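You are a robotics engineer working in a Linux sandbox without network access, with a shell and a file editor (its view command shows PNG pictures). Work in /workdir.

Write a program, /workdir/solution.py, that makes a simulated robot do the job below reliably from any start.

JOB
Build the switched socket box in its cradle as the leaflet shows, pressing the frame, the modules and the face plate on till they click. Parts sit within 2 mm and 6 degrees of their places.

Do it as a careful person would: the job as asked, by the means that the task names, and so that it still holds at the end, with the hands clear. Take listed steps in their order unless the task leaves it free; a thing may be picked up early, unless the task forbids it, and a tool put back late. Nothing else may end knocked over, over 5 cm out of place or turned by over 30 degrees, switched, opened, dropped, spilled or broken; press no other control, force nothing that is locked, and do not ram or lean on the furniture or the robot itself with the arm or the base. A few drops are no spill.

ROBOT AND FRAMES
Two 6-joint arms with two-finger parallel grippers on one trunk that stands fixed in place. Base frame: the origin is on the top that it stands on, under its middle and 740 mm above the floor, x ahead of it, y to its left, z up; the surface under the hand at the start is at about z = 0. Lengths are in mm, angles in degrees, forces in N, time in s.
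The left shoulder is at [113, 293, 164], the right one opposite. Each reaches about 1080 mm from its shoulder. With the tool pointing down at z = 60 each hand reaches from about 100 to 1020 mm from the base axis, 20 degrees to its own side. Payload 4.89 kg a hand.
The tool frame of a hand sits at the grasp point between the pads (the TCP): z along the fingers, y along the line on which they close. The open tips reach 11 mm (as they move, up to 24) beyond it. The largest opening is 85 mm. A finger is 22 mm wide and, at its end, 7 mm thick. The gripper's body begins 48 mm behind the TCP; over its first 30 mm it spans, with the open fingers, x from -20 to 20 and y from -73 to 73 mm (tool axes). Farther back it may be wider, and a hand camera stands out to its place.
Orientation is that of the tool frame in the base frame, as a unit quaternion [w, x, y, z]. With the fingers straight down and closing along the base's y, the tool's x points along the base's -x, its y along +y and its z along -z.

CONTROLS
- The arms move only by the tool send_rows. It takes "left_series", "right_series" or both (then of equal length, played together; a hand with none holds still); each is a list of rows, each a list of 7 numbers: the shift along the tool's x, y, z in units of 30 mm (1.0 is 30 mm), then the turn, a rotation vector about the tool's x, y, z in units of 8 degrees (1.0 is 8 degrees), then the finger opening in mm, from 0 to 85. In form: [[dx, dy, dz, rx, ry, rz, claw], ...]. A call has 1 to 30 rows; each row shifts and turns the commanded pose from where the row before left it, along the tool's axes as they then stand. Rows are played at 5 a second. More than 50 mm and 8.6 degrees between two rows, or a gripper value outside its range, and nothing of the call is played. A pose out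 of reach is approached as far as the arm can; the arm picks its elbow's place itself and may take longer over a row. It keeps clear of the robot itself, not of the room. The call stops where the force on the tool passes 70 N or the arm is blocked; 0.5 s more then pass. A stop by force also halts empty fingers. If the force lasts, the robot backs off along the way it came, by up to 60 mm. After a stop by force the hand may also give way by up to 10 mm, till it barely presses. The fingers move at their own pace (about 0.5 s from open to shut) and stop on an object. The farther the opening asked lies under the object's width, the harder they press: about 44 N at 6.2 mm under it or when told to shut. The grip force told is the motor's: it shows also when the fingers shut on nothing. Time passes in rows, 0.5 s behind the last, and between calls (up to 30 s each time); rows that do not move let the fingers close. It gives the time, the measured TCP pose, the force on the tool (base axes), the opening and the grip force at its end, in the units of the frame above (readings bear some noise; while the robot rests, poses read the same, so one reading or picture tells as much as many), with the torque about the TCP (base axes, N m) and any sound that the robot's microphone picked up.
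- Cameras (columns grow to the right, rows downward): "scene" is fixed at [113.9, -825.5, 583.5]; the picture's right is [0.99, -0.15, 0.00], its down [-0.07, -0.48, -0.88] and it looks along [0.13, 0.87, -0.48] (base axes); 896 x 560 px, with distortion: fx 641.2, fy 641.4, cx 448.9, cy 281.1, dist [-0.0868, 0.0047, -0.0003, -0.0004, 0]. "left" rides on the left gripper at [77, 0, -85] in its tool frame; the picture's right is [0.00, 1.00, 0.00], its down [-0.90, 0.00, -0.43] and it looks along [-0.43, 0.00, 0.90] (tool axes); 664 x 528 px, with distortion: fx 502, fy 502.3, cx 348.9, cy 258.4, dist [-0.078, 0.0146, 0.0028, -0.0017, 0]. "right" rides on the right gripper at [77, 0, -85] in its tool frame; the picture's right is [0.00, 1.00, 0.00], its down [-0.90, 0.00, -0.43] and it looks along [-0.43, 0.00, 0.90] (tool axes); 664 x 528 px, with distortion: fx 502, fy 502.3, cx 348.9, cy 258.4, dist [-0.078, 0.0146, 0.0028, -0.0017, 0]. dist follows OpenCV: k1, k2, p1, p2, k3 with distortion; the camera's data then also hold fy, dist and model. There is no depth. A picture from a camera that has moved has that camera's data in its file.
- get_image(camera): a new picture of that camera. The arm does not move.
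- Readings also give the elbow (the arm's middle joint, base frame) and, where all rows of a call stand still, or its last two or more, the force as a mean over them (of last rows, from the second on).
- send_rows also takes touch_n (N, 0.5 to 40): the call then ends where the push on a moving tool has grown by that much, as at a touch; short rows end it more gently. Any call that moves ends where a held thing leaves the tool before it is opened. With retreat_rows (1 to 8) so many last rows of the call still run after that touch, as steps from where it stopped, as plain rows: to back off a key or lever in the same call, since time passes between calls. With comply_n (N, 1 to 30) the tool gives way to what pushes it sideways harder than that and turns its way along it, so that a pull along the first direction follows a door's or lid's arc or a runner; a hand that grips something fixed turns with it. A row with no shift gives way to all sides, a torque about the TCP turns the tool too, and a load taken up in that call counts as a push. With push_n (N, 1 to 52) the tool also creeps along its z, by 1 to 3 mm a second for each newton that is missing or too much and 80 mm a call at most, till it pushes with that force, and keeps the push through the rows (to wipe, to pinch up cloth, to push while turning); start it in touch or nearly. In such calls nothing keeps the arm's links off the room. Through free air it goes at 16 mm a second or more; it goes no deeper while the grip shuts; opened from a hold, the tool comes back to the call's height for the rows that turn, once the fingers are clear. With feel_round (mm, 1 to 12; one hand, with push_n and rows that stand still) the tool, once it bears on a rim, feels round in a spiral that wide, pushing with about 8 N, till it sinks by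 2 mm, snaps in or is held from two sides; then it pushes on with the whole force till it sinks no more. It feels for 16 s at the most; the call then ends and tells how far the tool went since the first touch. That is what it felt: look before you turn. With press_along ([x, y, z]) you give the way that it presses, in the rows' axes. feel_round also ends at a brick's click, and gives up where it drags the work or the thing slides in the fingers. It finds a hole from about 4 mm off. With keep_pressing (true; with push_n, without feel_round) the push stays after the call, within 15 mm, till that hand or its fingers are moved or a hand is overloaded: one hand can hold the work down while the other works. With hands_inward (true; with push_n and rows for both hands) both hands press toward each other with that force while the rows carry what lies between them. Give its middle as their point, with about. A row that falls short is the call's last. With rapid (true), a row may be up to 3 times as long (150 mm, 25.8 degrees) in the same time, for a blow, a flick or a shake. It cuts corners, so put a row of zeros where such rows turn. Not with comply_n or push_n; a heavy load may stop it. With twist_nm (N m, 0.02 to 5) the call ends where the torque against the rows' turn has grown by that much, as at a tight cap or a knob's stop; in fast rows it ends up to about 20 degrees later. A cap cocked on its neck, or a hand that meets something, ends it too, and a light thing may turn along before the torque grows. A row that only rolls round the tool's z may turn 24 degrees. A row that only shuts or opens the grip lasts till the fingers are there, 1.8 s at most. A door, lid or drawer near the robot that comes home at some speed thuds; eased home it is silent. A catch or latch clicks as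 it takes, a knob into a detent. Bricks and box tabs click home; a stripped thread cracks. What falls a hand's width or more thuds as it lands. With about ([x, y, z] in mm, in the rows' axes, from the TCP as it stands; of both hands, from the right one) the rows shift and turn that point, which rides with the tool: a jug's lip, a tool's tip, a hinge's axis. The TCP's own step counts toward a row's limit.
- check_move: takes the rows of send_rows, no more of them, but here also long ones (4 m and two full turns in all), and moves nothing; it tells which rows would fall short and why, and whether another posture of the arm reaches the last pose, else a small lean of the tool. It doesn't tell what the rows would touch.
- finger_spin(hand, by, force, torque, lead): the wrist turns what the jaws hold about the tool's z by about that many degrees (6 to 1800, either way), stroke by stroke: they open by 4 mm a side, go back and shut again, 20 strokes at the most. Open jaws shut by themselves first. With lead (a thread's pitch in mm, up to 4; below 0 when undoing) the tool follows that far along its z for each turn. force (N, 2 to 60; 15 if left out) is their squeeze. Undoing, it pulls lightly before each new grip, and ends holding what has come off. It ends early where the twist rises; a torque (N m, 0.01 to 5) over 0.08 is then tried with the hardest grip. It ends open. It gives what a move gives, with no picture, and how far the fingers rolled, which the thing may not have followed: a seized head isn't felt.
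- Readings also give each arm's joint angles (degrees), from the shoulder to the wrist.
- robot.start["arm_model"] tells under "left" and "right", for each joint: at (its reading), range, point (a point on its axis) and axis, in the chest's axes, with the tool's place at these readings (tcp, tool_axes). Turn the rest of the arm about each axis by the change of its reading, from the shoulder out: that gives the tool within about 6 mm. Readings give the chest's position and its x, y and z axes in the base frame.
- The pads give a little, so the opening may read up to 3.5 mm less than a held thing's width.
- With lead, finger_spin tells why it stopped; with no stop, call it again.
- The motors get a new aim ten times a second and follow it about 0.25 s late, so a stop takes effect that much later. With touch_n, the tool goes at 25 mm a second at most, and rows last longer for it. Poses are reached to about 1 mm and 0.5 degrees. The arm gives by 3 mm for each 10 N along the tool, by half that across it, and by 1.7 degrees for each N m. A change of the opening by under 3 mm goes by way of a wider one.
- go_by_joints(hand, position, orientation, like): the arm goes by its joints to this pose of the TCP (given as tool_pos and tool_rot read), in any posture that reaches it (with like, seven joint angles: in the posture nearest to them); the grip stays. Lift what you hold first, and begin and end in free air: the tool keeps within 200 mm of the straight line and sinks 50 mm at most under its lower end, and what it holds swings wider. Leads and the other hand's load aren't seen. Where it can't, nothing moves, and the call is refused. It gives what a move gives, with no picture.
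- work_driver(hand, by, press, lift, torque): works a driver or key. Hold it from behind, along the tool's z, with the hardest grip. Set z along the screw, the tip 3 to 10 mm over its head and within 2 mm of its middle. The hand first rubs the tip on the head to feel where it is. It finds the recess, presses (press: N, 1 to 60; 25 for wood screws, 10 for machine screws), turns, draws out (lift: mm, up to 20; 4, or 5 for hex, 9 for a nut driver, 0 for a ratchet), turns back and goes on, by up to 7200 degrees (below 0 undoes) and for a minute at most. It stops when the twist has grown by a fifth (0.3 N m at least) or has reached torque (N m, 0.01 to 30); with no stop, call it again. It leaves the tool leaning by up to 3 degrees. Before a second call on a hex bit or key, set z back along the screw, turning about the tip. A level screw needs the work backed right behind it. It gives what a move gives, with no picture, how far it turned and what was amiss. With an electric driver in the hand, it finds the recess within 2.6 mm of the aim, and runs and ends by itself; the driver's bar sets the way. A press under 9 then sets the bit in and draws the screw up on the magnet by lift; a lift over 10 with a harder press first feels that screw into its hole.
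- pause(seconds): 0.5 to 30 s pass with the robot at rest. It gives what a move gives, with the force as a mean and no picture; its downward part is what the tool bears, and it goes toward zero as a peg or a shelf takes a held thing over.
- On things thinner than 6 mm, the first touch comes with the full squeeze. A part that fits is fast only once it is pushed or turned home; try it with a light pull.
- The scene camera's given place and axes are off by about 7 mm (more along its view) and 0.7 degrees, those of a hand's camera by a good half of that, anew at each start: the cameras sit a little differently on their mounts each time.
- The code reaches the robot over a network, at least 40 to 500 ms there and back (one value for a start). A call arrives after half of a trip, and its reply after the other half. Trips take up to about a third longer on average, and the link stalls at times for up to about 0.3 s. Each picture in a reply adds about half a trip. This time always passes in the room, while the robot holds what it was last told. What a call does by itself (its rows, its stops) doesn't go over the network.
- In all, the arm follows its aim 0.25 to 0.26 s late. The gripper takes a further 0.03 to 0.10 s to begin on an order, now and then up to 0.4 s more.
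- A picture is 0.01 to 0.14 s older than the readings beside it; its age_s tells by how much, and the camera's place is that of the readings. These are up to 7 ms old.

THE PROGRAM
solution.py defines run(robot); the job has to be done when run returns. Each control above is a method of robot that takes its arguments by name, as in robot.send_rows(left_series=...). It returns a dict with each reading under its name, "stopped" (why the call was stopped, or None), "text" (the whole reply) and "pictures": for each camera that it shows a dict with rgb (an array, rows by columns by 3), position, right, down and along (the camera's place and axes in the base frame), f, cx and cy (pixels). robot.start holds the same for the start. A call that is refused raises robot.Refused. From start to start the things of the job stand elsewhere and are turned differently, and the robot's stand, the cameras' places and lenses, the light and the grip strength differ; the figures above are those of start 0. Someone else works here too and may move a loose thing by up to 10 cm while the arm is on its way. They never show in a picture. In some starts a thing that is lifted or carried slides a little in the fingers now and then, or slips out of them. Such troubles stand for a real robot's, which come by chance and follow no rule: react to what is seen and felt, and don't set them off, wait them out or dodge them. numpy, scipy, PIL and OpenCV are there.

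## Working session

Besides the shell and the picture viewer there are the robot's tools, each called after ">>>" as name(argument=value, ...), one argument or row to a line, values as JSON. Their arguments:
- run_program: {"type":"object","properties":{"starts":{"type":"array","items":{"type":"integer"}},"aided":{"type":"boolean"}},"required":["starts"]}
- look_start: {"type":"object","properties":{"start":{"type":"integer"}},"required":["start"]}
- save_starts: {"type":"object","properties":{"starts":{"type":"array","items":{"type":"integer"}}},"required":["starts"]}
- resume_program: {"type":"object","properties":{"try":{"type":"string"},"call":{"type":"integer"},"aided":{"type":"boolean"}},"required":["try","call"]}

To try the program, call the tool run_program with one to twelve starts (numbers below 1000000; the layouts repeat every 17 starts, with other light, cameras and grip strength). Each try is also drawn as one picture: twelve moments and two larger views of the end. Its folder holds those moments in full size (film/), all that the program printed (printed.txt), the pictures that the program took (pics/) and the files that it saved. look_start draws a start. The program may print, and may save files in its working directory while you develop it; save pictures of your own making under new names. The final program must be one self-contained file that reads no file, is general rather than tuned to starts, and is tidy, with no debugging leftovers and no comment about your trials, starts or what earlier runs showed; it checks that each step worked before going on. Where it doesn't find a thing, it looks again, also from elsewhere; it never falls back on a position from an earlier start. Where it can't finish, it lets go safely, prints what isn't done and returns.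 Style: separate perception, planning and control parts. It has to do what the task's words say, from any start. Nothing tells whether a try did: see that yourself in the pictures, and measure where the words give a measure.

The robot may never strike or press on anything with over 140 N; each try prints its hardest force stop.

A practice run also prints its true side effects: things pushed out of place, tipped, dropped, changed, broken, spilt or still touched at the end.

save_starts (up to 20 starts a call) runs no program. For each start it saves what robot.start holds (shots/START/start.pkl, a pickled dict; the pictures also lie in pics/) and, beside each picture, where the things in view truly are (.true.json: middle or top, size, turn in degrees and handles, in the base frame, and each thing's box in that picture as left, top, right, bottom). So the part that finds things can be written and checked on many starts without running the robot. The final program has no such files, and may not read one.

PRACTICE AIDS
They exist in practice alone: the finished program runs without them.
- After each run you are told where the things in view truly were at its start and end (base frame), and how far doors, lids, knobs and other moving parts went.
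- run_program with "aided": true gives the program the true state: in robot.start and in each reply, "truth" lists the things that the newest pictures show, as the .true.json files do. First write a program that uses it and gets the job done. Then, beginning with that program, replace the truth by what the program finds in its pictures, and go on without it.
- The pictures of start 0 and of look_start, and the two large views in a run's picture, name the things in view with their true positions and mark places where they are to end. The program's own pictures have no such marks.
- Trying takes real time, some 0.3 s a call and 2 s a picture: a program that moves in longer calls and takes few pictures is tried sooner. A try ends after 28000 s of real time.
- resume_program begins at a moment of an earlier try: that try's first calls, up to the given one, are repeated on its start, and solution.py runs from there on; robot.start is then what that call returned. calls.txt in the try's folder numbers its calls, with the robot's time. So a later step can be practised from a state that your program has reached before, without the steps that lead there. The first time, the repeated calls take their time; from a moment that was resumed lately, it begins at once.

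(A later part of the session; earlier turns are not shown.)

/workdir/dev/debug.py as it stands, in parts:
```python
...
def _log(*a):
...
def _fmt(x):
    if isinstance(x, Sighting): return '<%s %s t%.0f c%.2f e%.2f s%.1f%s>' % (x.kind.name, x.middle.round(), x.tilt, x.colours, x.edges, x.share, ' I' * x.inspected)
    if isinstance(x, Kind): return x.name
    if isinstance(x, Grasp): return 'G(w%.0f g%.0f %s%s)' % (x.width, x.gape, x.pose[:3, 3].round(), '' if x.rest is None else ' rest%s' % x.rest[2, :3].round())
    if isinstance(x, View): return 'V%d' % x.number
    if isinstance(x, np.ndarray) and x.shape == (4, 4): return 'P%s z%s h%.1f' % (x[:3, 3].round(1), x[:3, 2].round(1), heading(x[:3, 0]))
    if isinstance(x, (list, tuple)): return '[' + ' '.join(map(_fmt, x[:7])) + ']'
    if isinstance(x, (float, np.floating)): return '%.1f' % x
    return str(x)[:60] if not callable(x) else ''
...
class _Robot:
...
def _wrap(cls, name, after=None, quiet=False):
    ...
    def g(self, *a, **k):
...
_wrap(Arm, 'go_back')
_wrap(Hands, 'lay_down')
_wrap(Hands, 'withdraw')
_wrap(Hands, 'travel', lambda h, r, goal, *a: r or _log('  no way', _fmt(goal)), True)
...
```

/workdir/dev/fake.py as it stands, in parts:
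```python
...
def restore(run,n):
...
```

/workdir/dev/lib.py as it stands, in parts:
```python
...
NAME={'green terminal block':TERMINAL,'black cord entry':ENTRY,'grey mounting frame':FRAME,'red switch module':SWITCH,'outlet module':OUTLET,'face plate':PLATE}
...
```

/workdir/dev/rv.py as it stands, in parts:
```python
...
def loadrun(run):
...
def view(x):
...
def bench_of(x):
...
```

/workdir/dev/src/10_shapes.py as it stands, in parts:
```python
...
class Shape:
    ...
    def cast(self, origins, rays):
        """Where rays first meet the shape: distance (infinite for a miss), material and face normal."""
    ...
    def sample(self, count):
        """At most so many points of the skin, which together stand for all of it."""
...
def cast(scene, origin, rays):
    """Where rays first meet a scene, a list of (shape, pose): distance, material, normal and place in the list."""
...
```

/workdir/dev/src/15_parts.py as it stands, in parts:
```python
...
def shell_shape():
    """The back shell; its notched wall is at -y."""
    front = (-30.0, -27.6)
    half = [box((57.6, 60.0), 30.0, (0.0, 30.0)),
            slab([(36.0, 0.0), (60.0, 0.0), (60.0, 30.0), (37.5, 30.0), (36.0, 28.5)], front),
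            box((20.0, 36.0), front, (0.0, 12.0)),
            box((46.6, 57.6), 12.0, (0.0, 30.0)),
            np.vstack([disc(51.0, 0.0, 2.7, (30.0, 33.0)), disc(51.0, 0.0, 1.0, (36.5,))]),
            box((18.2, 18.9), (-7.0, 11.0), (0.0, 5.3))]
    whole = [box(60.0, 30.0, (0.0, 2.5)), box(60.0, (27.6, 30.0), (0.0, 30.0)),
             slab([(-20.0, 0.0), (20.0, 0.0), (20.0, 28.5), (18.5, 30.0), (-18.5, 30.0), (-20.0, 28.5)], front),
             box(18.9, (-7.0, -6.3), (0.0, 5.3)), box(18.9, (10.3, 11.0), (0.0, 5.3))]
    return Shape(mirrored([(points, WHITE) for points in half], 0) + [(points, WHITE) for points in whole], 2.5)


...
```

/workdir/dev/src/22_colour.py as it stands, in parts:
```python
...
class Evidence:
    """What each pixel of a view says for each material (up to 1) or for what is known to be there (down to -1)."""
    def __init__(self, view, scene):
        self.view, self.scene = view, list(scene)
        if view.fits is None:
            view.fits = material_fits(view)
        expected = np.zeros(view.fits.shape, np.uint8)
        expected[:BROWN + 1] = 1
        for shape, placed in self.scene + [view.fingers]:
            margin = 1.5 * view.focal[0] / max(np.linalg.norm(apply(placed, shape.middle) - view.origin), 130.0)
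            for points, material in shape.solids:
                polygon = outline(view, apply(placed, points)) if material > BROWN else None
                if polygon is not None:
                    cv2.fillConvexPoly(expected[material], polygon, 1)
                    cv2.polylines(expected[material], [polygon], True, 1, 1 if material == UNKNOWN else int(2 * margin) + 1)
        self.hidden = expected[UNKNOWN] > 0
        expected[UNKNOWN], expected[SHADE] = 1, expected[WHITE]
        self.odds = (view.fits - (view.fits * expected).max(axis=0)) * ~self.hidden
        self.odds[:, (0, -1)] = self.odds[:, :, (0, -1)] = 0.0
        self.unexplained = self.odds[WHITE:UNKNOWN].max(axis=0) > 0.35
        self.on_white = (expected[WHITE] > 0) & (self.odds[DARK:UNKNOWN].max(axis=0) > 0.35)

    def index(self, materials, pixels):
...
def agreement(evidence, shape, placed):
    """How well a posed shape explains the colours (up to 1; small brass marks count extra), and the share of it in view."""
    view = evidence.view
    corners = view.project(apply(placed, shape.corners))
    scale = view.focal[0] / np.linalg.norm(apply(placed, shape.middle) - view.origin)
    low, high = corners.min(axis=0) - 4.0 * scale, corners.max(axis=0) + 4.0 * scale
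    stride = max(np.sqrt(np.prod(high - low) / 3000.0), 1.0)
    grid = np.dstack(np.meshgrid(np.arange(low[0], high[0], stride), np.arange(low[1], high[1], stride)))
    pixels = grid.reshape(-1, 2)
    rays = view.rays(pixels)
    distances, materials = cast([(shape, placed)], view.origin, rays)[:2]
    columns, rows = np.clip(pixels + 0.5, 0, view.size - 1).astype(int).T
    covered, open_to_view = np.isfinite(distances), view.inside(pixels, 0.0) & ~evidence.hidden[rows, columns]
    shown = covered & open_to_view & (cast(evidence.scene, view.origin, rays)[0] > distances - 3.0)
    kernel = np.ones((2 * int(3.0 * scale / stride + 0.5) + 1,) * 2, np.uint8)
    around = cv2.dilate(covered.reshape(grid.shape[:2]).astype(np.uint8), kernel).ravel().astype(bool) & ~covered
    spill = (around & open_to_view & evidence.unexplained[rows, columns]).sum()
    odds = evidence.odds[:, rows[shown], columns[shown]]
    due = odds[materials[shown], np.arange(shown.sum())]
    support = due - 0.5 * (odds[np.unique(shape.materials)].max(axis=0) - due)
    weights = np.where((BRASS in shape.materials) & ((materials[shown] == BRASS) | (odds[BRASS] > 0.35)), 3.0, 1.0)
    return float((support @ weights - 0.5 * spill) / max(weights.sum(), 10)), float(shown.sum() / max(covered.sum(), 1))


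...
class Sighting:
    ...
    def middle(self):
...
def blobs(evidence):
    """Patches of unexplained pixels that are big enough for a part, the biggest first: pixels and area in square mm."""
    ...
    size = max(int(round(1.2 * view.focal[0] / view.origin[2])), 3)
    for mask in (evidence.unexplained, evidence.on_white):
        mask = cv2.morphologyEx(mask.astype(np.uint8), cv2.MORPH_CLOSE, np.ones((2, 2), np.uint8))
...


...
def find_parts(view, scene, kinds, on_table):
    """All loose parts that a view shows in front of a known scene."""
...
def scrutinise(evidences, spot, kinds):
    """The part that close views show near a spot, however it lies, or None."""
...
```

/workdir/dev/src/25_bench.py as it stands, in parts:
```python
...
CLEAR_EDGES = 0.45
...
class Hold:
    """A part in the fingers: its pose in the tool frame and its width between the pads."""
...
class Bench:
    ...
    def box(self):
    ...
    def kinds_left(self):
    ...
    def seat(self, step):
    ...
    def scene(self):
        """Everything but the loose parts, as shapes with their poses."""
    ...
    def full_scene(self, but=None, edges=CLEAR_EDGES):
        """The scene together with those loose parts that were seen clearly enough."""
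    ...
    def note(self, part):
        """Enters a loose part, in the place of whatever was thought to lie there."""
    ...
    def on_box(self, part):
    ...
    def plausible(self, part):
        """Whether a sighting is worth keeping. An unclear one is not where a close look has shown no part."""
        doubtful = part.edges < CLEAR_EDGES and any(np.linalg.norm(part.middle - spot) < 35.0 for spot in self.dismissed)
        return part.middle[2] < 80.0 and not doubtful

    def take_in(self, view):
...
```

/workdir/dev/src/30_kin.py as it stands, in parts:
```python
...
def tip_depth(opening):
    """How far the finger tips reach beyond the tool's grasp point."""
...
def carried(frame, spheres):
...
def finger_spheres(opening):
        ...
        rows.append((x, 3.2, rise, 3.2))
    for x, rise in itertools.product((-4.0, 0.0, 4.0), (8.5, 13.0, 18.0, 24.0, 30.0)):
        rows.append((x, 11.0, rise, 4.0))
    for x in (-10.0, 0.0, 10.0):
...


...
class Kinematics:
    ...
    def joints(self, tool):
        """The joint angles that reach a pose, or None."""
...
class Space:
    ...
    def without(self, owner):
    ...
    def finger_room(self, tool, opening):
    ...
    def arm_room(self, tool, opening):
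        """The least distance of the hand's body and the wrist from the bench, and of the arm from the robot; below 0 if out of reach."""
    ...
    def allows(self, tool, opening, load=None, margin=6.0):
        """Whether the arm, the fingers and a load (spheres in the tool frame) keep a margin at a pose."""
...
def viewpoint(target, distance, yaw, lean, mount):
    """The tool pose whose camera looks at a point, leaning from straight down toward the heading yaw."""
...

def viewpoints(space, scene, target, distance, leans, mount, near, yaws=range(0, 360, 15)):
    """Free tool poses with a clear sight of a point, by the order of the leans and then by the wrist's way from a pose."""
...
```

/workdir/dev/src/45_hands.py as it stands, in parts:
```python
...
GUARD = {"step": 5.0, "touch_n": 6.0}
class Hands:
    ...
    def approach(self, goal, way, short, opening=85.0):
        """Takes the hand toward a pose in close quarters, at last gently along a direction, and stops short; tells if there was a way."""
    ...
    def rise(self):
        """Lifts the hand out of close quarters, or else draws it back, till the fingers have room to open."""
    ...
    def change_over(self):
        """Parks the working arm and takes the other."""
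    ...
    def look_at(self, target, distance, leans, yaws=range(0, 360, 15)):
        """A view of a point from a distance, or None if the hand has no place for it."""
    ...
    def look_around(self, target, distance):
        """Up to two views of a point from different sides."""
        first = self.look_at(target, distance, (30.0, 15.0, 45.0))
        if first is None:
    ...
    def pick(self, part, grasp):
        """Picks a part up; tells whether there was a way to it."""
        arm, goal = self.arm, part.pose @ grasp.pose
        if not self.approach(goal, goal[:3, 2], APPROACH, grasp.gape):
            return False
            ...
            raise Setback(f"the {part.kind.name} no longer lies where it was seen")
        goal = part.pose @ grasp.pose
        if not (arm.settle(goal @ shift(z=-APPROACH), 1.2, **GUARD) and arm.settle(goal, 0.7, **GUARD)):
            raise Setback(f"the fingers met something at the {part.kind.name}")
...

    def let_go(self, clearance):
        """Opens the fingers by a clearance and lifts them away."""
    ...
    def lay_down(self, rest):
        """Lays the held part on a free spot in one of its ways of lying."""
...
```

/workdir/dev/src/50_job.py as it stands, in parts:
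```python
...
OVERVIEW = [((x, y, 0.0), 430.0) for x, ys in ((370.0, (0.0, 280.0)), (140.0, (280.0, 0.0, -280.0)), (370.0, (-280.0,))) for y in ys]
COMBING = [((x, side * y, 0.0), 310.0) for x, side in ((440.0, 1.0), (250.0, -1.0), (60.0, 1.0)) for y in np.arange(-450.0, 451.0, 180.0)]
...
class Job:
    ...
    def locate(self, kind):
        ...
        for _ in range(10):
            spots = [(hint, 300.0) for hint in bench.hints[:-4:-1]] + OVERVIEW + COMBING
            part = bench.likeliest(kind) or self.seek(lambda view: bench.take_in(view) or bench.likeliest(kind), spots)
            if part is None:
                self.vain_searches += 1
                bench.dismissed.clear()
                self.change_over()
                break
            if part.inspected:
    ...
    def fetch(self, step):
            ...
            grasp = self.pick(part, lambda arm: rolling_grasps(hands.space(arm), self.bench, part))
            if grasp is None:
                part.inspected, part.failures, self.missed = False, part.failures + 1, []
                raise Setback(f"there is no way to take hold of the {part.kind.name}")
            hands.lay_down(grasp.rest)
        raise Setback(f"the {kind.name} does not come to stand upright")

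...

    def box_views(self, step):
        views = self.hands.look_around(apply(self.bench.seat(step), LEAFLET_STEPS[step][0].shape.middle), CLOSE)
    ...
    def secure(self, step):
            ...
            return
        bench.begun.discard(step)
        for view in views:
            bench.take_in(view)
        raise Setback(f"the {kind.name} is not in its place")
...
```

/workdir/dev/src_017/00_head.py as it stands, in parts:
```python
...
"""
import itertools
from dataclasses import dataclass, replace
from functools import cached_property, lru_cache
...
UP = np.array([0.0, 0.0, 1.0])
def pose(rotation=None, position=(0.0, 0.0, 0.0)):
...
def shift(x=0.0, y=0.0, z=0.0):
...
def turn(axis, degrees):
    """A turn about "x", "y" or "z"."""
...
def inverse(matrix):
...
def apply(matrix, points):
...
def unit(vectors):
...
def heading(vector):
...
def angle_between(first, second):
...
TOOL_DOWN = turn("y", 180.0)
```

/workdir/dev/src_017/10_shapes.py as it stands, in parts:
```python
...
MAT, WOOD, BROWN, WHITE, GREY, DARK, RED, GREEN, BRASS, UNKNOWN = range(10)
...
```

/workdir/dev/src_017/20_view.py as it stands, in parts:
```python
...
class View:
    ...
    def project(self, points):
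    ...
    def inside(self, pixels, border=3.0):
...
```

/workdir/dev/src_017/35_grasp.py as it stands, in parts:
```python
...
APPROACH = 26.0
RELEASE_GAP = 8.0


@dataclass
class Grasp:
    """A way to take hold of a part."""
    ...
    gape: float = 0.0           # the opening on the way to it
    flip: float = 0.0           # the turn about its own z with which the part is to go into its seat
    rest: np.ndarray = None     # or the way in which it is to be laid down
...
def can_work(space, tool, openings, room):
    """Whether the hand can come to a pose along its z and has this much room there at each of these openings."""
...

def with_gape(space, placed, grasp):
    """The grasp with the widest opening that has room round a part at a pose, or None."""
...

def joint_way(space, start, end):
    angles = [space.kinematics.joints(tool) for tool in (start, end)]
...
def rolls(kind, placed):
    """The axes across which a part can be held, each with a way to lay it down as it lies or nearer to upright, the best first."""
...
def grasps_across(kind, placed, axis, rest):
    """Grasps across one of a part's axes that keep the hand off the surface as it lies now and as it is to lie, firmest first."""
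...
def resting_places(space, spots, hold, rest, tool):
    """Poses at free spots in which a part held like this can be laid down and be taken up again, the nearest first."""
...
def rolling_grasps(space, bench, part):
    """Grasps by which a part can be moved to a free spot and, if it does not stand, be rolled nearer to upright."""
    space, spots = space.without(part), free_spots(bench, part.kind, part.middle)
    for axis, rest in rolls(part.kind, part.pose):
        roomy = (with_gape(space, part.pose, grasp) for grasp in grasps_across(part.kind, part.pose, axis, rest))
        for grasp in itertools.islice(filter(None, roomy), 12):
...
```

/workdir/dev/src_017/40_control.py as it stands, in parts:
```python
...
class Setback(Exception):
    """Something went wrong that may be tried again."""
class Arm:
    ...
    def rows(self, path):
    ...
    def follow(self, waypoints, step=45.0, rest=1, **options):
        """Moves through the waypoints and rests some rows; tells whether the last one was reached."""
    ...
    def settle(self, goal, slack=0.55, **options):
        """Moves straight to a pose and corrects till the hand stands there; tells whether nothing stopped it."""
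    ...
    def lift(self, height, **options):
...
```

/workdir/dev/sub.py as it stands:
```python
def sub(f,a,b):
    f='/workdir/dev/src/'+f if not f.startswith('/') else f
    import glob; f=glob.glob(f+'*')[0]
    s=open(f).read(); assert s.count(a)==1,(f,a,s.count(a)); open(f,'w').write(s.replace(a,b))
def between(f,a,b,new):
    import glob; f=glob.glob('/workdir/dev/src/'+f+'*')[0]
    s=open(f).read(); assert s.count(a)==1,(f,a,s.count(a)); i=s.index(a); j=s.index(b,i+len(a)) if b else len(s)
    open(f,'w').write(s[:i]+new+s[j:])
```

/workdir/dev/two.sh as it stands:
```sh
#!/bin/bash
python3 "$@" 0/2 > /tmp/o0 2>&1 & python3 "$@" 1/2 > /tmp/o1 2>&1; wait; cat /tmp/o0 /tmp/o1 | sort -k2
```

View /tmp/a.png

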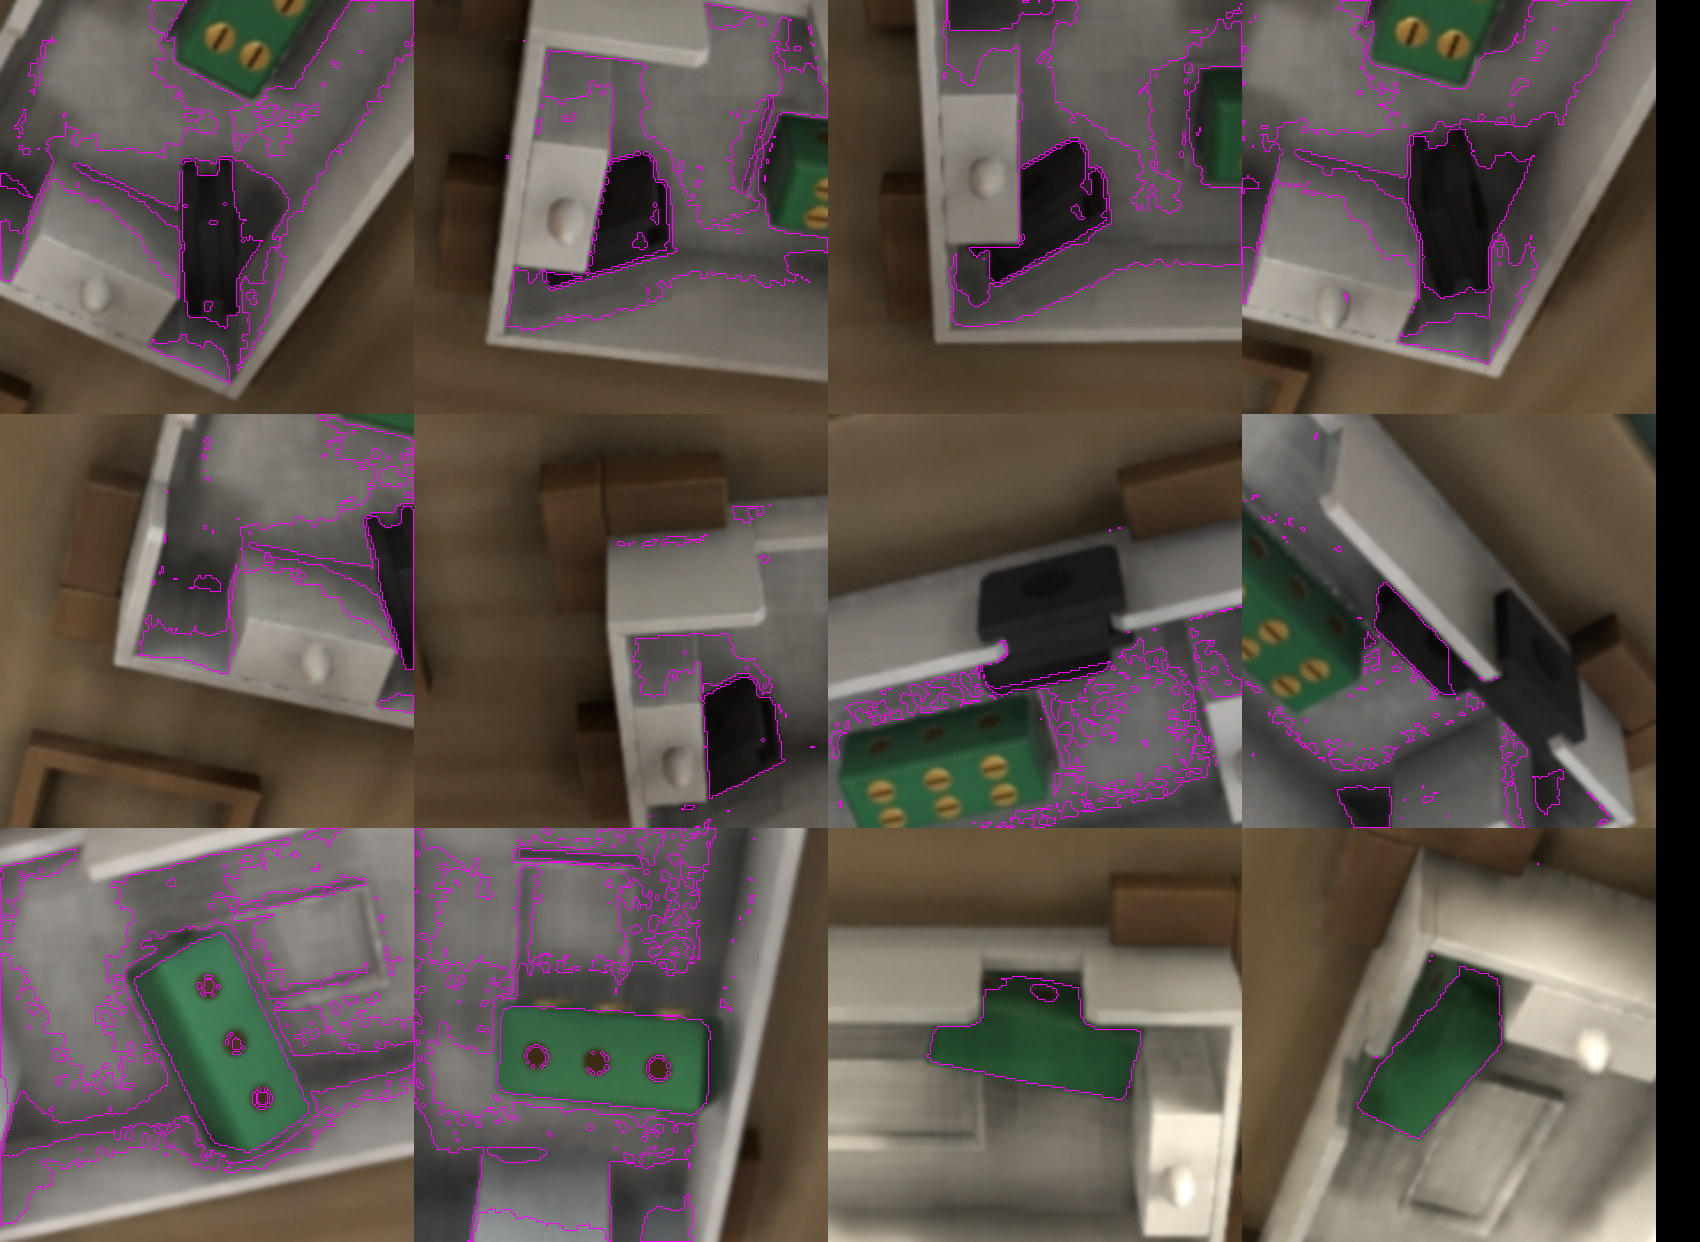

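```bash
cd /workdir/dev; python3 - <<'E'
from sub import *
sub('15','whole = [box(60.0, 30.0, (0.0, 2.5)),','whole = [box(60.0, 30.0, (0.0, 3.1)),')
sub('22','''        self.on_white = (expected[WHITE] > 0) & (self.odds[DARK:UNKNOWN].max(axis=0) > 0.35)
''','''        self.striking = self.odds[DARK:UNKNOWN].max(axis=0) > 0.35
        self.on_white = expected[WHITE] > 0
''')
sub('22','for mask in (evidence.unexplained, evidence.on_white):','for mask in (evidence.unexplained, evidence.striking & evidence.on_white):')
sub('22','''    spill = (around & open_to_view & evidence.unexplained[rows, columns]).sum()
''','''    spill = (around & open_to_view & np.where(evidence.on_white, evidence.striking, evidence.unexplained)[rows, columns]).sum()
''')
# finger profile as measured by touch
sub('30','''    for x, rise in itertools.product((-4.0, 0.0, 4.0), (8.5, 13.0, 18.0, 24.0, 30.0)):
        rows.append((x, 11.0, rise, 4.0))''','''    for x, rise in itertools.product((-4.0, 0.0, 4.0), (8.5, 13.0, 17.5, 22.0, 26.5, 31.0)):
        rows.append((x, 9.4 if rise < 25.0 else 11.0, rise, 4.0))''')
E
./two.sh ev1.py 018 all > /tmp/ex18_2.txt; grep -c ok /tmp/ex18_2.txt; grep BAD /tmp/ex18_2.txt | cut -c1-150
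cat > ev3.py <<'E'
# phantom sightings on the box
from rv import *
k,n=map(int,sys.argv[2].split('/')); tot=0
for d in sorted(glob.glob('/workdir/runs/%s*'%sys.argv[1]))[k::n]:
    run=os.path.basename(d); R=loadrun(run); c=0
    for i,x in R.items():
        if x['board'] is None or x['hold'] or len(x['done'])>int(sys.argv[3]) if len(sys.argv)>3 else 0: continue
        if x['board'] is None or x['hold']: continue
        v=view(x)
        if not v.inside(v.project(x['shell'][:3,3])): continue
        c+=1
        if c>24: break
        b=bench_of(x); tot+=1
        for p in find_parts(v,b.scene(),b.kinds_left(),lambda s:np.linalg.norm(s-b.shell[:3,3])<80):
            if b.on_box(p) and not any(t['name'] in NAME and np.linalg.norm(p.middle-t['centre'])<12 for t in x['truth']):
                print('PH',run,i,len(x['done']),p.kind.name,apply(inverse(b.shell),p.middle).round(),'c%.2f e%.2f s%.1f'%(p.colours,p.edges,p.share),flush=True)
print('views',tot)
E
time ./two.sh ev3.py 017
```

```text
71
BAD 018_start138 [73, 76] [270. -47.  19.] ('al block', 90) terminal block t180 c0.50 e0.69 [-0.1  0.2 -0.2]
BAD 018_start141 [197, 200] [277.  38.  20.] ('rd entry', 0) cord entry t0 c0.63 e0.34 [ 1.   1.1 -0.4]
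BAD 018_start141 [203, 206] [299.  35.  20.] ('rd entry', 0) cord entry t90 c0.62 e0.51 [-1.   2.1  1.9]
BAD 018_start141 [221, 224] [265. 113.  20.] ('rd entry', 0) None 
BAD 018_start141 [269, 272] [265. 124.  20.] ('rd entry', 0) None 
BAD 018_start141 [299, 302] [307.  30.  16.] ('rd entry', 0) cord entry t90 c0.70 e0.45 [-0.8  1.9  1.4]
BAD 018_start141 [386, 389] [299.  72.  20.] ('al block', 0) cord entry t0 c0.47 e0.17 [ 13.8 -42.3   0.5]
BAD 018_start141 [431, 434] [296.  75.  20.] ('al block', 0) cord entry t90 c0.65 e0.28 [ 14.6 -42.    3.1]
BAD 018_start141 [452, 455] [263. 114.  15.] ('rd entry', 0) None 
BAD 018_start141 [461, 464] [265. 123.  20.] ('rd entry', 0) None 
BAD 018_start144 [376, 379] [266.  -3.  16.] ('rd entry', 90) cord entry t171 c0.55 e0.40 [ 3.1 -0.5  0.2]
BAD 018_start144 [86, 89] [297. -37.  19.] ('al block', 125) terminal block t142 c0.52 e0.65 [ 0.4 -0.2 -0.5]
BAD 018_start144 [98, 101] [296. -37.  19.] ('al block', 125) terminal block t144 c0.56 e0.60 [ 0.5 -0.2 -0.7]
PH 017_start103 200 1 frame [19. -4.  7.] c0.45 e0.09 s0.5
PH 017_start106 113 1 cord entry [-43. -24.  12.] c0.54 e0.21 s0.9
PH 017_start106 113 1 cord entry [-55.  21.  12.] c0.32 e0.24 s0.9
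PH 017_start106 150 2 cord entry [ 31. -23.  12.] c0.69 e0.60 s0.6
PH 017_start108 161 2 cord entry [ 41. -24.  14.] c0.45 e0.19 s0.9
PH 017_start108 164 2 cord entry [ 28. -18.   7.] c0.62 e0.53 s0.6
PH 017_start109 112 1 cord entry [-43. -23.  12.] c0.44 e0.26 s0.9
PH 017_start109 112 1 cord entry [-56.  23.  12.] c0.35 e0.31 s0.8
PH 017_start109 115 1 cord entry [-33. -21.  12.] c0.56 e0.54 s0.6
PH 017_start109 52 0 cord entry [-52. -21.  14.] c0.34 e0.61 s0.3
PH 017_start109 76 0 cord entry [-52. -20.  12.] c0.40 e0.33 s0.8
PH 017_start109 76 0 cord entry [-54.  17.  12.] c0.28 e0.33 s0.9
PH 017_start109 76 0 cord entry [-54. -22.  14.] c0.41 e0.19 s0.9
PH 017_start109 79 1 cord entry [-59. -18.   8.] c0.54 e0.24 s0.5
PH 017_start109 88 1 cord entry [-51. -20.  17.] c0.40 e0.14 s0.9
PH 017_start109 88 1 cord entry [-56.  18.  12.] c0.35 e0.27 s0.8
PH 017_start110 107 1 cord entry [-42. -25.  12.] c0.48 e0.17 s0.9
PH 017_start110 107 1 cord entry [-53.  19.  17.] c0.34 e0.30 s0.9
PH 017_start110 143 2 cord entry [ 33. -20.   7.] c0.67 e0.91 s0.7
PH 017_start110 143 2 cord entry [ 33. -20.   7.] c0.67 e0.91 s0.7
PH 017_start110 78 0 cord entry [-53.  18.  12.] c0.50 e0.14 s0.9
PH 017_start110 78 0 cord entry [-54.  17.  12.] c0.37 e0.18 s0.9
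PH 017_start110 78 0 cord entry [-56. -18.   7.] c0.40 e0.23 s0.6
PH 017_start110 81 1 cord entry [-55.  18.  12.] c0.33 e0.37 s0.7
PH 017_start110 84 1 cord entry [-55.  16.  12.] c0.45 e0.10 s0.6
PH 017_start112 115 0 cord entry [-52. -21.  18.] c0.20 e0.32 s0.9
PH 017_start112 115 0 cord entry [-56. -23.  12.] c0.33 e0.44 s0.6
PH 017_start112 135 0 cord entry [-56. -23.  12.] c0.34 e0.41 s0.6
PH 017_start112 135 0 cord entry [-57. -24.  12.] c0.36 e0.37 s0.6
PH 017_start112 154 0 cord entry [-54. -21.  12.] c0.25 e0.50 s0.7
PH 017_start112 173 0 cord entry [-50. -21.  19.] c0.22 e0.36 s1.0
PH 017_start112 173 0 cord entry [-57. -23.  12.] c0.37 e0.40 s0.6
PH 017_start112 193 0 cord entry [-51. -22.  17.] c0.24 e0.37 s0.9
PH 017_start112 193 0 cord entry [-57. -24.  12.] c0.37 e0.50 s0.6
PH 017_start112 72 0 cord entry [-57. -23.  14.] c0.39 e0.41 s0.6
PH 017_start113 110 1 cord entry [-38. -25.  12.] c0.43 e0.29 s1.0
PH 017_start113 110 1 cord entry [-54.  22.  12.] c0.30 e0.28 s0.9
PH 017_start113 113 1 cord entry [-30. -21.  12.] c0.74 e0.54 s0.6
PH 017_start113 151 2 cord entry [ 41. -25.   7.] c0.41 e0.36 s0.9
PH 017_start113 154 2 cord entry [ 31. -18.   7.] c0.84 e0.59 s0.6
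PH 017_start113 38 0 cord entry [ 42. -18.  12.] c0.17 e0.33 s0.8
PH 017_start114 125 1 cord entry [-43. -24.  12.] c0.29 e0.24 s0.9
PH 017_start114 125 1 cord entry [-45. -24.  12.] c0.33 e0.29 s0.9
PH 017_start114 125 1 cord entry [-54.  21.  12.] c0.37 e0.27 s0.9
PH 017_start114 32 0 cord entry [-49. -22.  14.] c0.11 e0.65 s0.9
PH 017_start115 114 1 cord entry [-45. -24.  12.] c0.44 e0.28 s0.9
PH 017_start115 114 1 cord entry [-55.  21.  12.] c0.35 e0.25 s0.9
PH 017_start115 123 2 cord entry [-52. -23.  13.] c0.26 e0.30 s0.7
PH 017_start115 123 2 cord entry [-53. -22.  12.] c0.30 e0.40 s0.7
PH 017_start115 77 0 cord entry [-53.  18.  12.] c0.29 e0.32 s0.9
PH 017_start115 77 0 cord entry [-55. -21.  14.] c0.40 e0.16 s0.9
PH 017_start115 88 0 cord entry [-54. -21.  14.] c0.36 e0.20 s0.9
PH 017_start116 121 1 cord entry [-40. -22.  12.] c0.29 e0.31 s1.0
PH 017_start116 121 1 cord entry [-49.  21.  14.] c0.37 e0.33 s0.9
PH 017_start116 121 1 cord entry [-49. -19.  14.] c0.42 e0.24 s1.0
PH 017_start116 32 0 cord entry [-49. -23.  14.] c0.34 e0.24 s1.0
PH 017_start116 32 0 cord entry [-54.  17.  14.] c0.41 e0.62 s0.8
PH 017_start116 76 0 cord entry [-53.  17.  12.] c0.42 e0.33 s1.0
PH 017_start116 76 0 cord entry [-54. -24.   7.] c0.47 e0.22 s0.8
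PH 017_start116 79 1 cord entry [-52. -22.  12.] c0.36 e0.27 s0.9
PH 017_start116 79 1 cord entry [-53.  16.  12.] c0.32 e0.23 s0.8
PH 017_start116 82 1 cord entry [-52.  22.  12.] c0.48 e0.13 s0.8
PH 017_start116 82 1 cord entry [-52.  24.  12.] c0.46 e0.18 s0.9
PH 017_start116 85 1 cord entry [-46.  22.  12.] c0.41 e0.25 s0.9
PH 017_start116 88 1 cord entry [-49. -24.   7.] c0.41 e0.25 s0.8
PH 017_start116 88 1 cord entry [-55.  10.   7.] c0.34 e0.25 s0.5
PH 017_start119 121 0 cord entry [-54. -18.  12.] c0.48 e0.37 s0.7
PH 017_start119 121 0 cord entry [-55.  16.  12.] c0.41 e0.29 s0.9
PH 017_start119 121 0 cord entry [-57. -20.  12.] c0.63 e0.15 s0.6
PH 017_start119 147 1 cord entry [-41. -24.  12.] c0.47 e0.21 s1.0
PH 017_start119 147 1 cord entry [-50.  21.  14.] c0.32 e0.34 s0.9
PH 017_start119 150 1 cord entry [-31. -21.  12.] c0.64 e0.47 s0.6
PH 017_start119 181 2 cord entry [ 33. -18.   7.] c0.58 e0.57 s0.6
PH 017_start122 119 1 cord entry [-45. -23.  12.] c0.26 e0.28 s0.9
views 131
views 141
real	2m15.356s
user	4m7.768s
sys	0m6.830s
```

```bash
cd /workdir/dev; python3 - <<'E'
from sub import *
sub('00','import itertools\n','import heapq\nimport itertools\n')
# in-box sightings only near a loss
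sub('25','''        """Whether a sighting is worth keeping. An unclear one is not where a close look has shown no part."""
        doubtful = part.edges < CLEAR_EDGES and any(np.linalg.norm(part.middle - spot) < 35.0 for spot in self.dismissed)
        return part.middle[2] < 80.0 and not doubtful
''','''        """Whether a sighting is worth keeping: not unclear where a close look has shown no part, nor in the box without a cause."""
        def near(spots, distance):
            return any(np.linalg.norm(part.middle - spot) < distance for spot in spots)

        doubtful = part.edges < CLEAR_EDGES and near(self.dismissed, 35.0) or self.on_box(part) and not near(self.hints, 130.0)
        return part.middle[2] < 80.0 and not doubtful
''')
# clear sight
between('30','def viewpoints(',None,'''def in_sight(scene, origin, points, slack):
    """How many of the points, or what lies within a slack before them, can be seen from an origin."""
    return (cast(scene, origin, unit(points - origin))[0] > np.linalg.norm(points - origin, axis=1) - slack).sum()


def viewpoints(space, scene, target, distance, leans, mount, near, yaws):
    """Free tool poses that show a spot as well as from above, by the order of the leans and then by the wrist's way from a pose."""
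    here, points = space.kinematics.joints(near), target + box(5.0, 5.0, 0.0)
    from_above = in_sight(scene, target + 80.0 * UP, points, 1.0)
    for lean in leans:
        tools = [viewpoint(target, distance, yaw, lean, mount) for yaw in yaws]
        angles = [space.kinematics.joints(tool) for tool in tools]
        ways = [np.inf if end is None else np.abs(end - (end if here is None else here)).sum() for end in angles]
        for tool in (tools[i] for i in np.argsort(ways)):
            origin = (tool @ mount)[:3, 3]
            if space.allows(tool, 85.0, margin=9.0) and in_sight(scene, origin, points, 45.0) and in_sight(scene, origin, points, 1.0) >= from_above:
                yield tool
''')
sub('45','first = self.look_at(target, distance, (30.0, 15.0, 45.0))','first = self.look_at(target, distance, (30.0, 15.0, 45.0, 0.0))')
# tight grasps
sub('35','''RELEASE_GAP = 8.0
''','''RELEASE_GAP = 8.0
ROOMY = [(14.0, 0.0), (7.0, 0.0)]       # how much wider than a part the fingers open, and how far off its middle they come in
TIGHT = [(7.0, 2.0), (7.0, -2.0), (4.5, 0.0), (4.5, 1.0), (4.5, -1.0)]
SLIDING_STEP = np.array([2.5, 2.5, 7.5])
''')
sub('35','''    flip: float = 0.0 ''','''    aside: float = 0.0          # how far off the part's middle the open fingers stand
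    flip: float = 0.0 ''')
between('35','def with_gape(','def joint_way(','''def with_gape(space, placed, grasp, gapes=ROOMY):
    """The grasp with the first of some openings that has room round a part at a pose, or None."""
    for extra, aside in gapes:
        if can_work(space, placed @ grasp.pose @ shift(y=aside), (grasp.width, grasp.width + extra), 0.7):
            return replace(grasp, gape=grasp.width + extra, aside=aside)
    return None


''')
between('35','''    for axis, rest in rolls(part.kind, part.pose):
        roomy''',None,'''    for gapes, (axis, rest) in itertools.product((ROOMY, TIGHT), rolls(part.kind, part.pose)):
        free = (with_gape(space, part.pose, grasp, gapes) for grasp in grasps_across(part.kind, part.pose, axis, rest))
        for grasp in itertools.islice(filter(None, free), 12):
            hold = Hold(part.kind, inverse(grasp.pose), grasp.width)
            if next(resting_places(space, spots, hold, rest, part.pose @ grasp.pose), None) is not None:
                yield grasp


def finger_rests(space, part):
    """Tool poses with the shut finger tips on top of a part: for each turn of the hand the one nearest to its middle."""
    points = apply(part.pose, part.kind.shape.sample(500)[0])
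    top = points[points[:, 2] > points[:, 2].max() - 1.5]
    offsets, yaws = sorted(itertools.product(range(-12, 13, 2), repeat=2), key=np.linalg.norm), list(range(0, 360, 30))
    for offset in offsets:
        for yaw in list(yaws):
            tips = shift(*top.mean(axis=0)[:2] + offset, top[:, 2].max()) @ turn("z", yaw) @ TOOL_DOWN
            tool = tips @ shift(z=-tip_depth(0.0))
            if np.all(np.abs(apply(inverse(tips), top)[:, :2]) < (10.0, 6.0), axis=1).mean() > 0.15 and can_work(space, tool, (0.0,), 1.0):
                yaws.remove(yaw)
                yield tool


def foot_spheres(part):
    """Small spheres along the rim of a part's underside."""
    points, areas, _ = part.kind.shape.skin
    points, normals = apply(part.pose, points), unit(areas) @ part.pose[:3, :3].T
    rim = (points[:, 2] < points[:, 2].min() + 3.0) & (np.abs(normals[:, 2]) < 0.7)
    return np.c_[(points - 1.2 * normals)[rim, :2], np.tile((points[:, 2].min() + 2.0, 1.2), (rim.sum(), 1))]


def sliding_moves(space, part, tool):
    """The moves, each from the start, by which the finger tips best slide a part to where there is room to take hold of it."""
    grasps = [grasp for roll in rolls(part.kind, part.pose) for grasp in grasps_across(part.kind, part.pose, *roll)]
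    grasps = [grasp for grasp in grasps if angle_between((part.pose @ grasp.pose)[:3, 2], -UP) < 8.0]
    grasps, foot, pivot = grasps[::2 * (len(grasps) // 20) + 1], foot_spheres(part), part.middle
    steps = [(step, np.linalg.norm(step * SLIDING_STEP * (1.0, 1.0, 0.25))) for step in itertools.product((-1, 0, 1), repeat=3)]
    queue, ways, best = [(0.0, (0, 0, 0), None)], {None: []}, (200.0, [])
    while grasps and queue and queue[0][0] < best[0] and len(ways) < 8000:
        cost, node, before = heapq.heappop(queue)
        if node in ways:
            continue
        x, y, yaw = node * SLIDING_STEP
        move = shift(*pivot) @ shift(x, y) @ turn("z", yaw) @ shift(*-pivot)
        ways[node] = ways[before] + [move]
        if space.finger_room(move @ tool, 0.0) < 1.0 or space.kinematics.joints(move @ tool) is None:
            continue
        rubbing = max(-space.room(carried(move, foot)), 0.0)
        room = max(space.finger_room(move @ part.pose @ grasp.pose, grasp.width + 4.5) for grasp in grasps)
        total = cost + 8.0 * max(4.0 - room, 0.0) + 20.0 * rubbing
        if room > 1.0 and before is not None and total < best[0]:
            best = (total, ways[node])
        for step, length in steps:
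            heapq.heappush(queue, (cost + length * (1.0 + 5.0 * rubbing), tuple(a + b for a, b in zip(node, step)), node))
    return best[1]


def sliding_paths(space, part):
    """Paths of the tool that slide a part out of close quarters."""
    space = space.without(part)
    for tool in itertools.islice(finger_rests(space, part), 4):
        path = [move @ tool for move in sliding_moves(space, part, tool)]
        if path and all(space.arm_room(stage, 0.0) > 3.0 for stage in path):
            yield path
''')
sub('45','''        arm, goal = self.arm, part.pose @ grasp.pose
        if not self.approach(goal, goal[:3, 2], APPROACH, grasp.gape):''','''        arm, around = self.arm, grasp.pose @ shift(y=grasp.aside)
        goal = part.pose @ around
        if not self.approach(goal, goal[:3, 2], APPROACH, grasp.gape):''')
sub('45','''        goal = part.pose @ grasp.pose
        if not (arm.settle''','''        goal = part.pose @ around
        if not (arm.settle''')
sub('45','''    def let_go(self, clearance):''','''    def slide(self, part, path):
        """Presses the shut finger tips on a part and slides it along a path; tells whether there was a way to it."""
        arm = self.arm
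        if not self.approach(path[0], -UP, APPROACH, 0.0):
            return False
        part.inspected = False
        if not arm.settle(shift(z=5.0) @ path[0], 0.7, **GUARD) or arm.lift(-9.0, step=1.5, touch_n=3.0):
            part.failures += 1
            raise Setback(f"the {part.kind.name} does not lie as it was seen")
        arm.follow([stage @ inverse(path[0]) @ arm.aim for stage in path], push_n=5.0)
        part.pose, arm.aim = path[-1] @ inverse(path[0]) @ part.pose, arm.tool
        self.rise()
        return True

    def let_go(self, clearance):''')
sub('50','''            if grasp is None:
                part.inspected, part.failures, self.missed = False, part.failures + 1, []
                raise Setback(f"there is no way to take hold of the {part.kind.name}")
            hands.lay_down(grasp.rest)
''','''            if grasp is not None:
                hands.lay_down(grasp.rest)
            elif not self.slide(part):
                part.inspected, part.failures, self.missed = False, part.failures + 1, []
                raise Setback(f"there is no way to take hold of the {part.kind.name}")
''')
sub('50','''    def box_views(self, step):''','''    def slide(self, part):
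        """Slides a part with either hand to where there is room to take hold of it; tells whether there was a way."""
        for arm in (self.hands.arm, self.hands.other):
            for path in sliding_paths(self.hands.space(arm), part):
                if arm is not self.hands.arm:
                    self.change_over()
                if self.hands.slide(part, path):
                    return True
        return False

    def box_views(self, step):''')
sub('50','''            spots = [(hint, 300.0) for hint in bench.hints[:-4:-1]] + OVERVIEW + COMBING
''','''            spots = [(hint, 300.0) for hint in bench.hints[:-4:-1]] + [(bench.shell[:3, 3], 230.0)] + OVERVIEW + COMBING
''')
sub('50','''                bench.dismissed.clear()
''','''                bench.dismissed.clear()
                bench.hints.append(bench.shell[:3, 3])
''')
sub('50','''        bench.begun.discard(step)
''','''        bench.begun.discard(step)
        bench.hints.append(bench.seat(step)[:3, 3])
''')
sub('/workdir/dev/debug.py',"_wrap(Hands, 'lay_down')","_wrap(Hands, 'lay_down')\n_wrap(Hands, 'slide', lambda h, r, part, path: _log('  slid', r, len(path), apply(inverse(h.bench.shell), part.middle), 'h%.0f' % heading(part.pose[:3, 0])))")
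sub('/workdir/dev/debug.py',"return 'G(w%.0f g%.0f %s%s)' % (x.width, x.gape,","return 'G(w%.0f g%.0f a%.0f %s%s)' % (x.width, x.gape, x.aside,")
E
grep -n "Grasp(" src/*.py
cat > t7.py <<'E'
from fake import *
C=[('136',205,(270,84,21)),('137',140,(237,58,19)),('138',76,(270,-47,19)),('139',74,(283,-42,20)),('141',206,(301,31,21)),('143',73,(291,110,19)),('144',195,(266,-3,16)),('145',161,(293,6,16)),('149',81,(293,-42,20)),('150',88,(276,-60,20)),('151',96,(243,-7,21)),('152',122,(219,-96,20))]
k,m=map(int,sys.argv[1].split('/'))
for s,n,spot in C[k::m]:
    r,j,R=restore('018_start'+s,n); b=j.bench; h=j.hands; spot=np.array(spot,float)
    b.loose=[p for p in b.loose if not b.on_box(p) and p.edges>.45]; b.hints.append(spot)
    vs=[view(R[n-3]),view(R[n])]
    p=scrutinise([Evidence(v,b.full_scene()) for v in vs],spot,b.kinds_left()); b.note(p)
    t0=time.time(); g=next(rolling_grasps(h.space(),b,p),None); t1=time.time()
    out='%s %s %s t%.0f c%.2f e%.2f grasp %s %.1fs'%(s,p.kind.name,apply(inverse(b.shell),p.middle).round(),p.tilt,p.colours,p.edges,g and (g.width,g.gape,g.aside),t1-t0)
    if g is None:
        path=next(sliding_paths(h.space(),p),None); out+=' slide %.1fs '%(time.time()-t1)
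        if path:
            M=path[-1]@inverse(path[0]); p.pose=M@p.pose; g=next(rolling_grasps(h.space(),b,p),None)
            out+='n%d to %s turn %.0f then %s'%(len(path),apply(inverse(b.shell),p.middle).round(),heading(M[:3,0]),g and (g.width,g.gape,g.aside))
    print('x',out,flush=True)
E
time ./two.sh t7.py
```

```text
src/35_grasp.py:66:            grasp = Grasp(turn("z", flip) @ in_seat, width, flip=flip)
src/35_grasp.py:131:                    options.append((merit, Grasp(tool, round(widths[i], 1), rest=rest)))
x 136 cord entry [-10. -16.  12.] t0 c0.76 e0.71 grasp (np.float64(21.9), np.float64(28.9), 0.0) 10.1s
x 137 terminal block [-33.   1.  10.] t91 c0.53 e0.71 grasp None 22.3s slide 6.3s n7 to [-28.  -9.  10.] turn 45 then (np.float64(33.7), np.float64(38.2), 0.0)
x 138 terminal block [ 22. -15.  10.] t180 c0.50 e0.69 grasp None 33.0s slide 6.7s n6 to [  9. -12.  10.] turn -15 then (np.float64(33.7), np.float64(40.7), 0.0)
x 139 terminal block [-33.  -2.  11.] t0 c0.47 e0.72 grasp None 24.7s slide 7.1s n5 to [-23.  -2.  11.] turn -15 then (np.float64(13.9), np.float64(20.9), 0.0)
x 141 cord entry [42. 15. 14.] t90 c0.62 e0.51 grasp (np.float64(8.4), np.float64(12.9), 0.0) 36.2s
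x 143 terminal block [-35.   5.  10.] t90 c0.56 e0.63 grasp None 28.7s slide 11.7s n6 to [-27.  -5.  10.] turn -23 then (np.float64(14.8), np.float64(21.8), 0.0)
x 144 cord entry [-22. -19.   8.] t90 c0.66 e0.66 grasp None 15.5s slide 4.6s n9 to [-27. -14.   8.] turn 45 then None
x 145 cord entry [-31.   8.   7.] t90 c0.84 e0.78 grasp None 13.5s slide 0.6s n4 to [-31.   1.   7.] turn 0 then (np.float64(17.8), np.float64(24.8), 0.0)
x 149 terminal block [-33.   8.  11.] t0 c0.49 e0.76 grasp None 28.5s slide 7.6s n6 to [-28.   6.  11.] turn 37 then (np.float64(13.9), np.float64(20.9), 0.0)
x 150 terminal block [35. -9. 11.] t0 c0.49 e0.65 grasp None 26.6s slide 5.7s n5 to [32. -9. 11.] turn 30 then (np.float64(13.9), np.float64(20.9), 0.0)
x 151 terminal block [32.  8. 12.] t22 c0.56 e0.70 grasp None 20.8s slide 10.7s n8 to [17. -9. 12.] turn -38 then (np.float64(33.7), np.float64(40.7), 0.0)
x 152 terminal block [-29. -16.  11.] t172 c0.55 e0.60 grasp None 35.3s slide 3.4s n7 to [-14. -14.  11.] turn -7 then (np.float64(33.7), np.float64(40.7), 0.0)
real	4m7.267s
user	7m43.867s
sys	0m3.408s
```

```bash
cd /workdir/dev; ls; wc -l src/*; ls /workdir; cat build.py
```

```text
L
base0.py
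build.py
cal.pkl
cal0.npy
cal0.pkl
cal0.py
cal1.pkl
d1.py
d2.py
d3.py
debug.py
dims.py
dims2.py
ev1.py
ev2.py
ev3.py
exp1.py
fake.py
geo0.py
lib.py
mkres.py
mont.py
pr1.py
probe.py
prof.py
rv.py
show1.py
show2.py
src
src_013
src_017
stub.py
sub.py
t1.py
t2.py
t3.py
t4.py
t5.py
t6.py
t7.py
tk.py
tk2.py
two.sh
v1.py
v10.py
v11.py
v12.py
v13.py
v14.py
v15.py
v2.py
v3.py
v4.py
v5.py
v6.py
v7.py
v8.py
v9.py
w1.py
w2.py
w3.py
w4.py
w5.py
x1.py
x2.py
xd.py
xd1.py
xdrop.py
xprobe.py
xres.py
   102 src/00_head.py
   121 src/10_shapes.py
   137 src/15_parts.py
   182 src/20_view.py
   369 src/22_colour.py
   185 src/25_bench.py
   289 src/30_kin.py
   223 src/35_grasp.py
    89 src/40_control.py
   267 src/45_hands.py
   204 src/50_job.py
  2168 total
dev
pics
runs
shots
solution.py
start0
import glob,sys,os
d=os.path.dirname(os.path.abspath(__file__))
s=''.join(open(f).read() for f in sorted(glob.glob(d+'/src/*.py')))
if 'clean' not in sys.argv: s+=open(d+'/debug.py').read()
for a in sys.argv[1:]:
    if a.endswith('.py'): s+=open(d+'/'+a).read()
open(d+'/../solution.py','w').write(s); compile(s,'solution.py','exec'); print(len(s.splitlines()),'lines')
```

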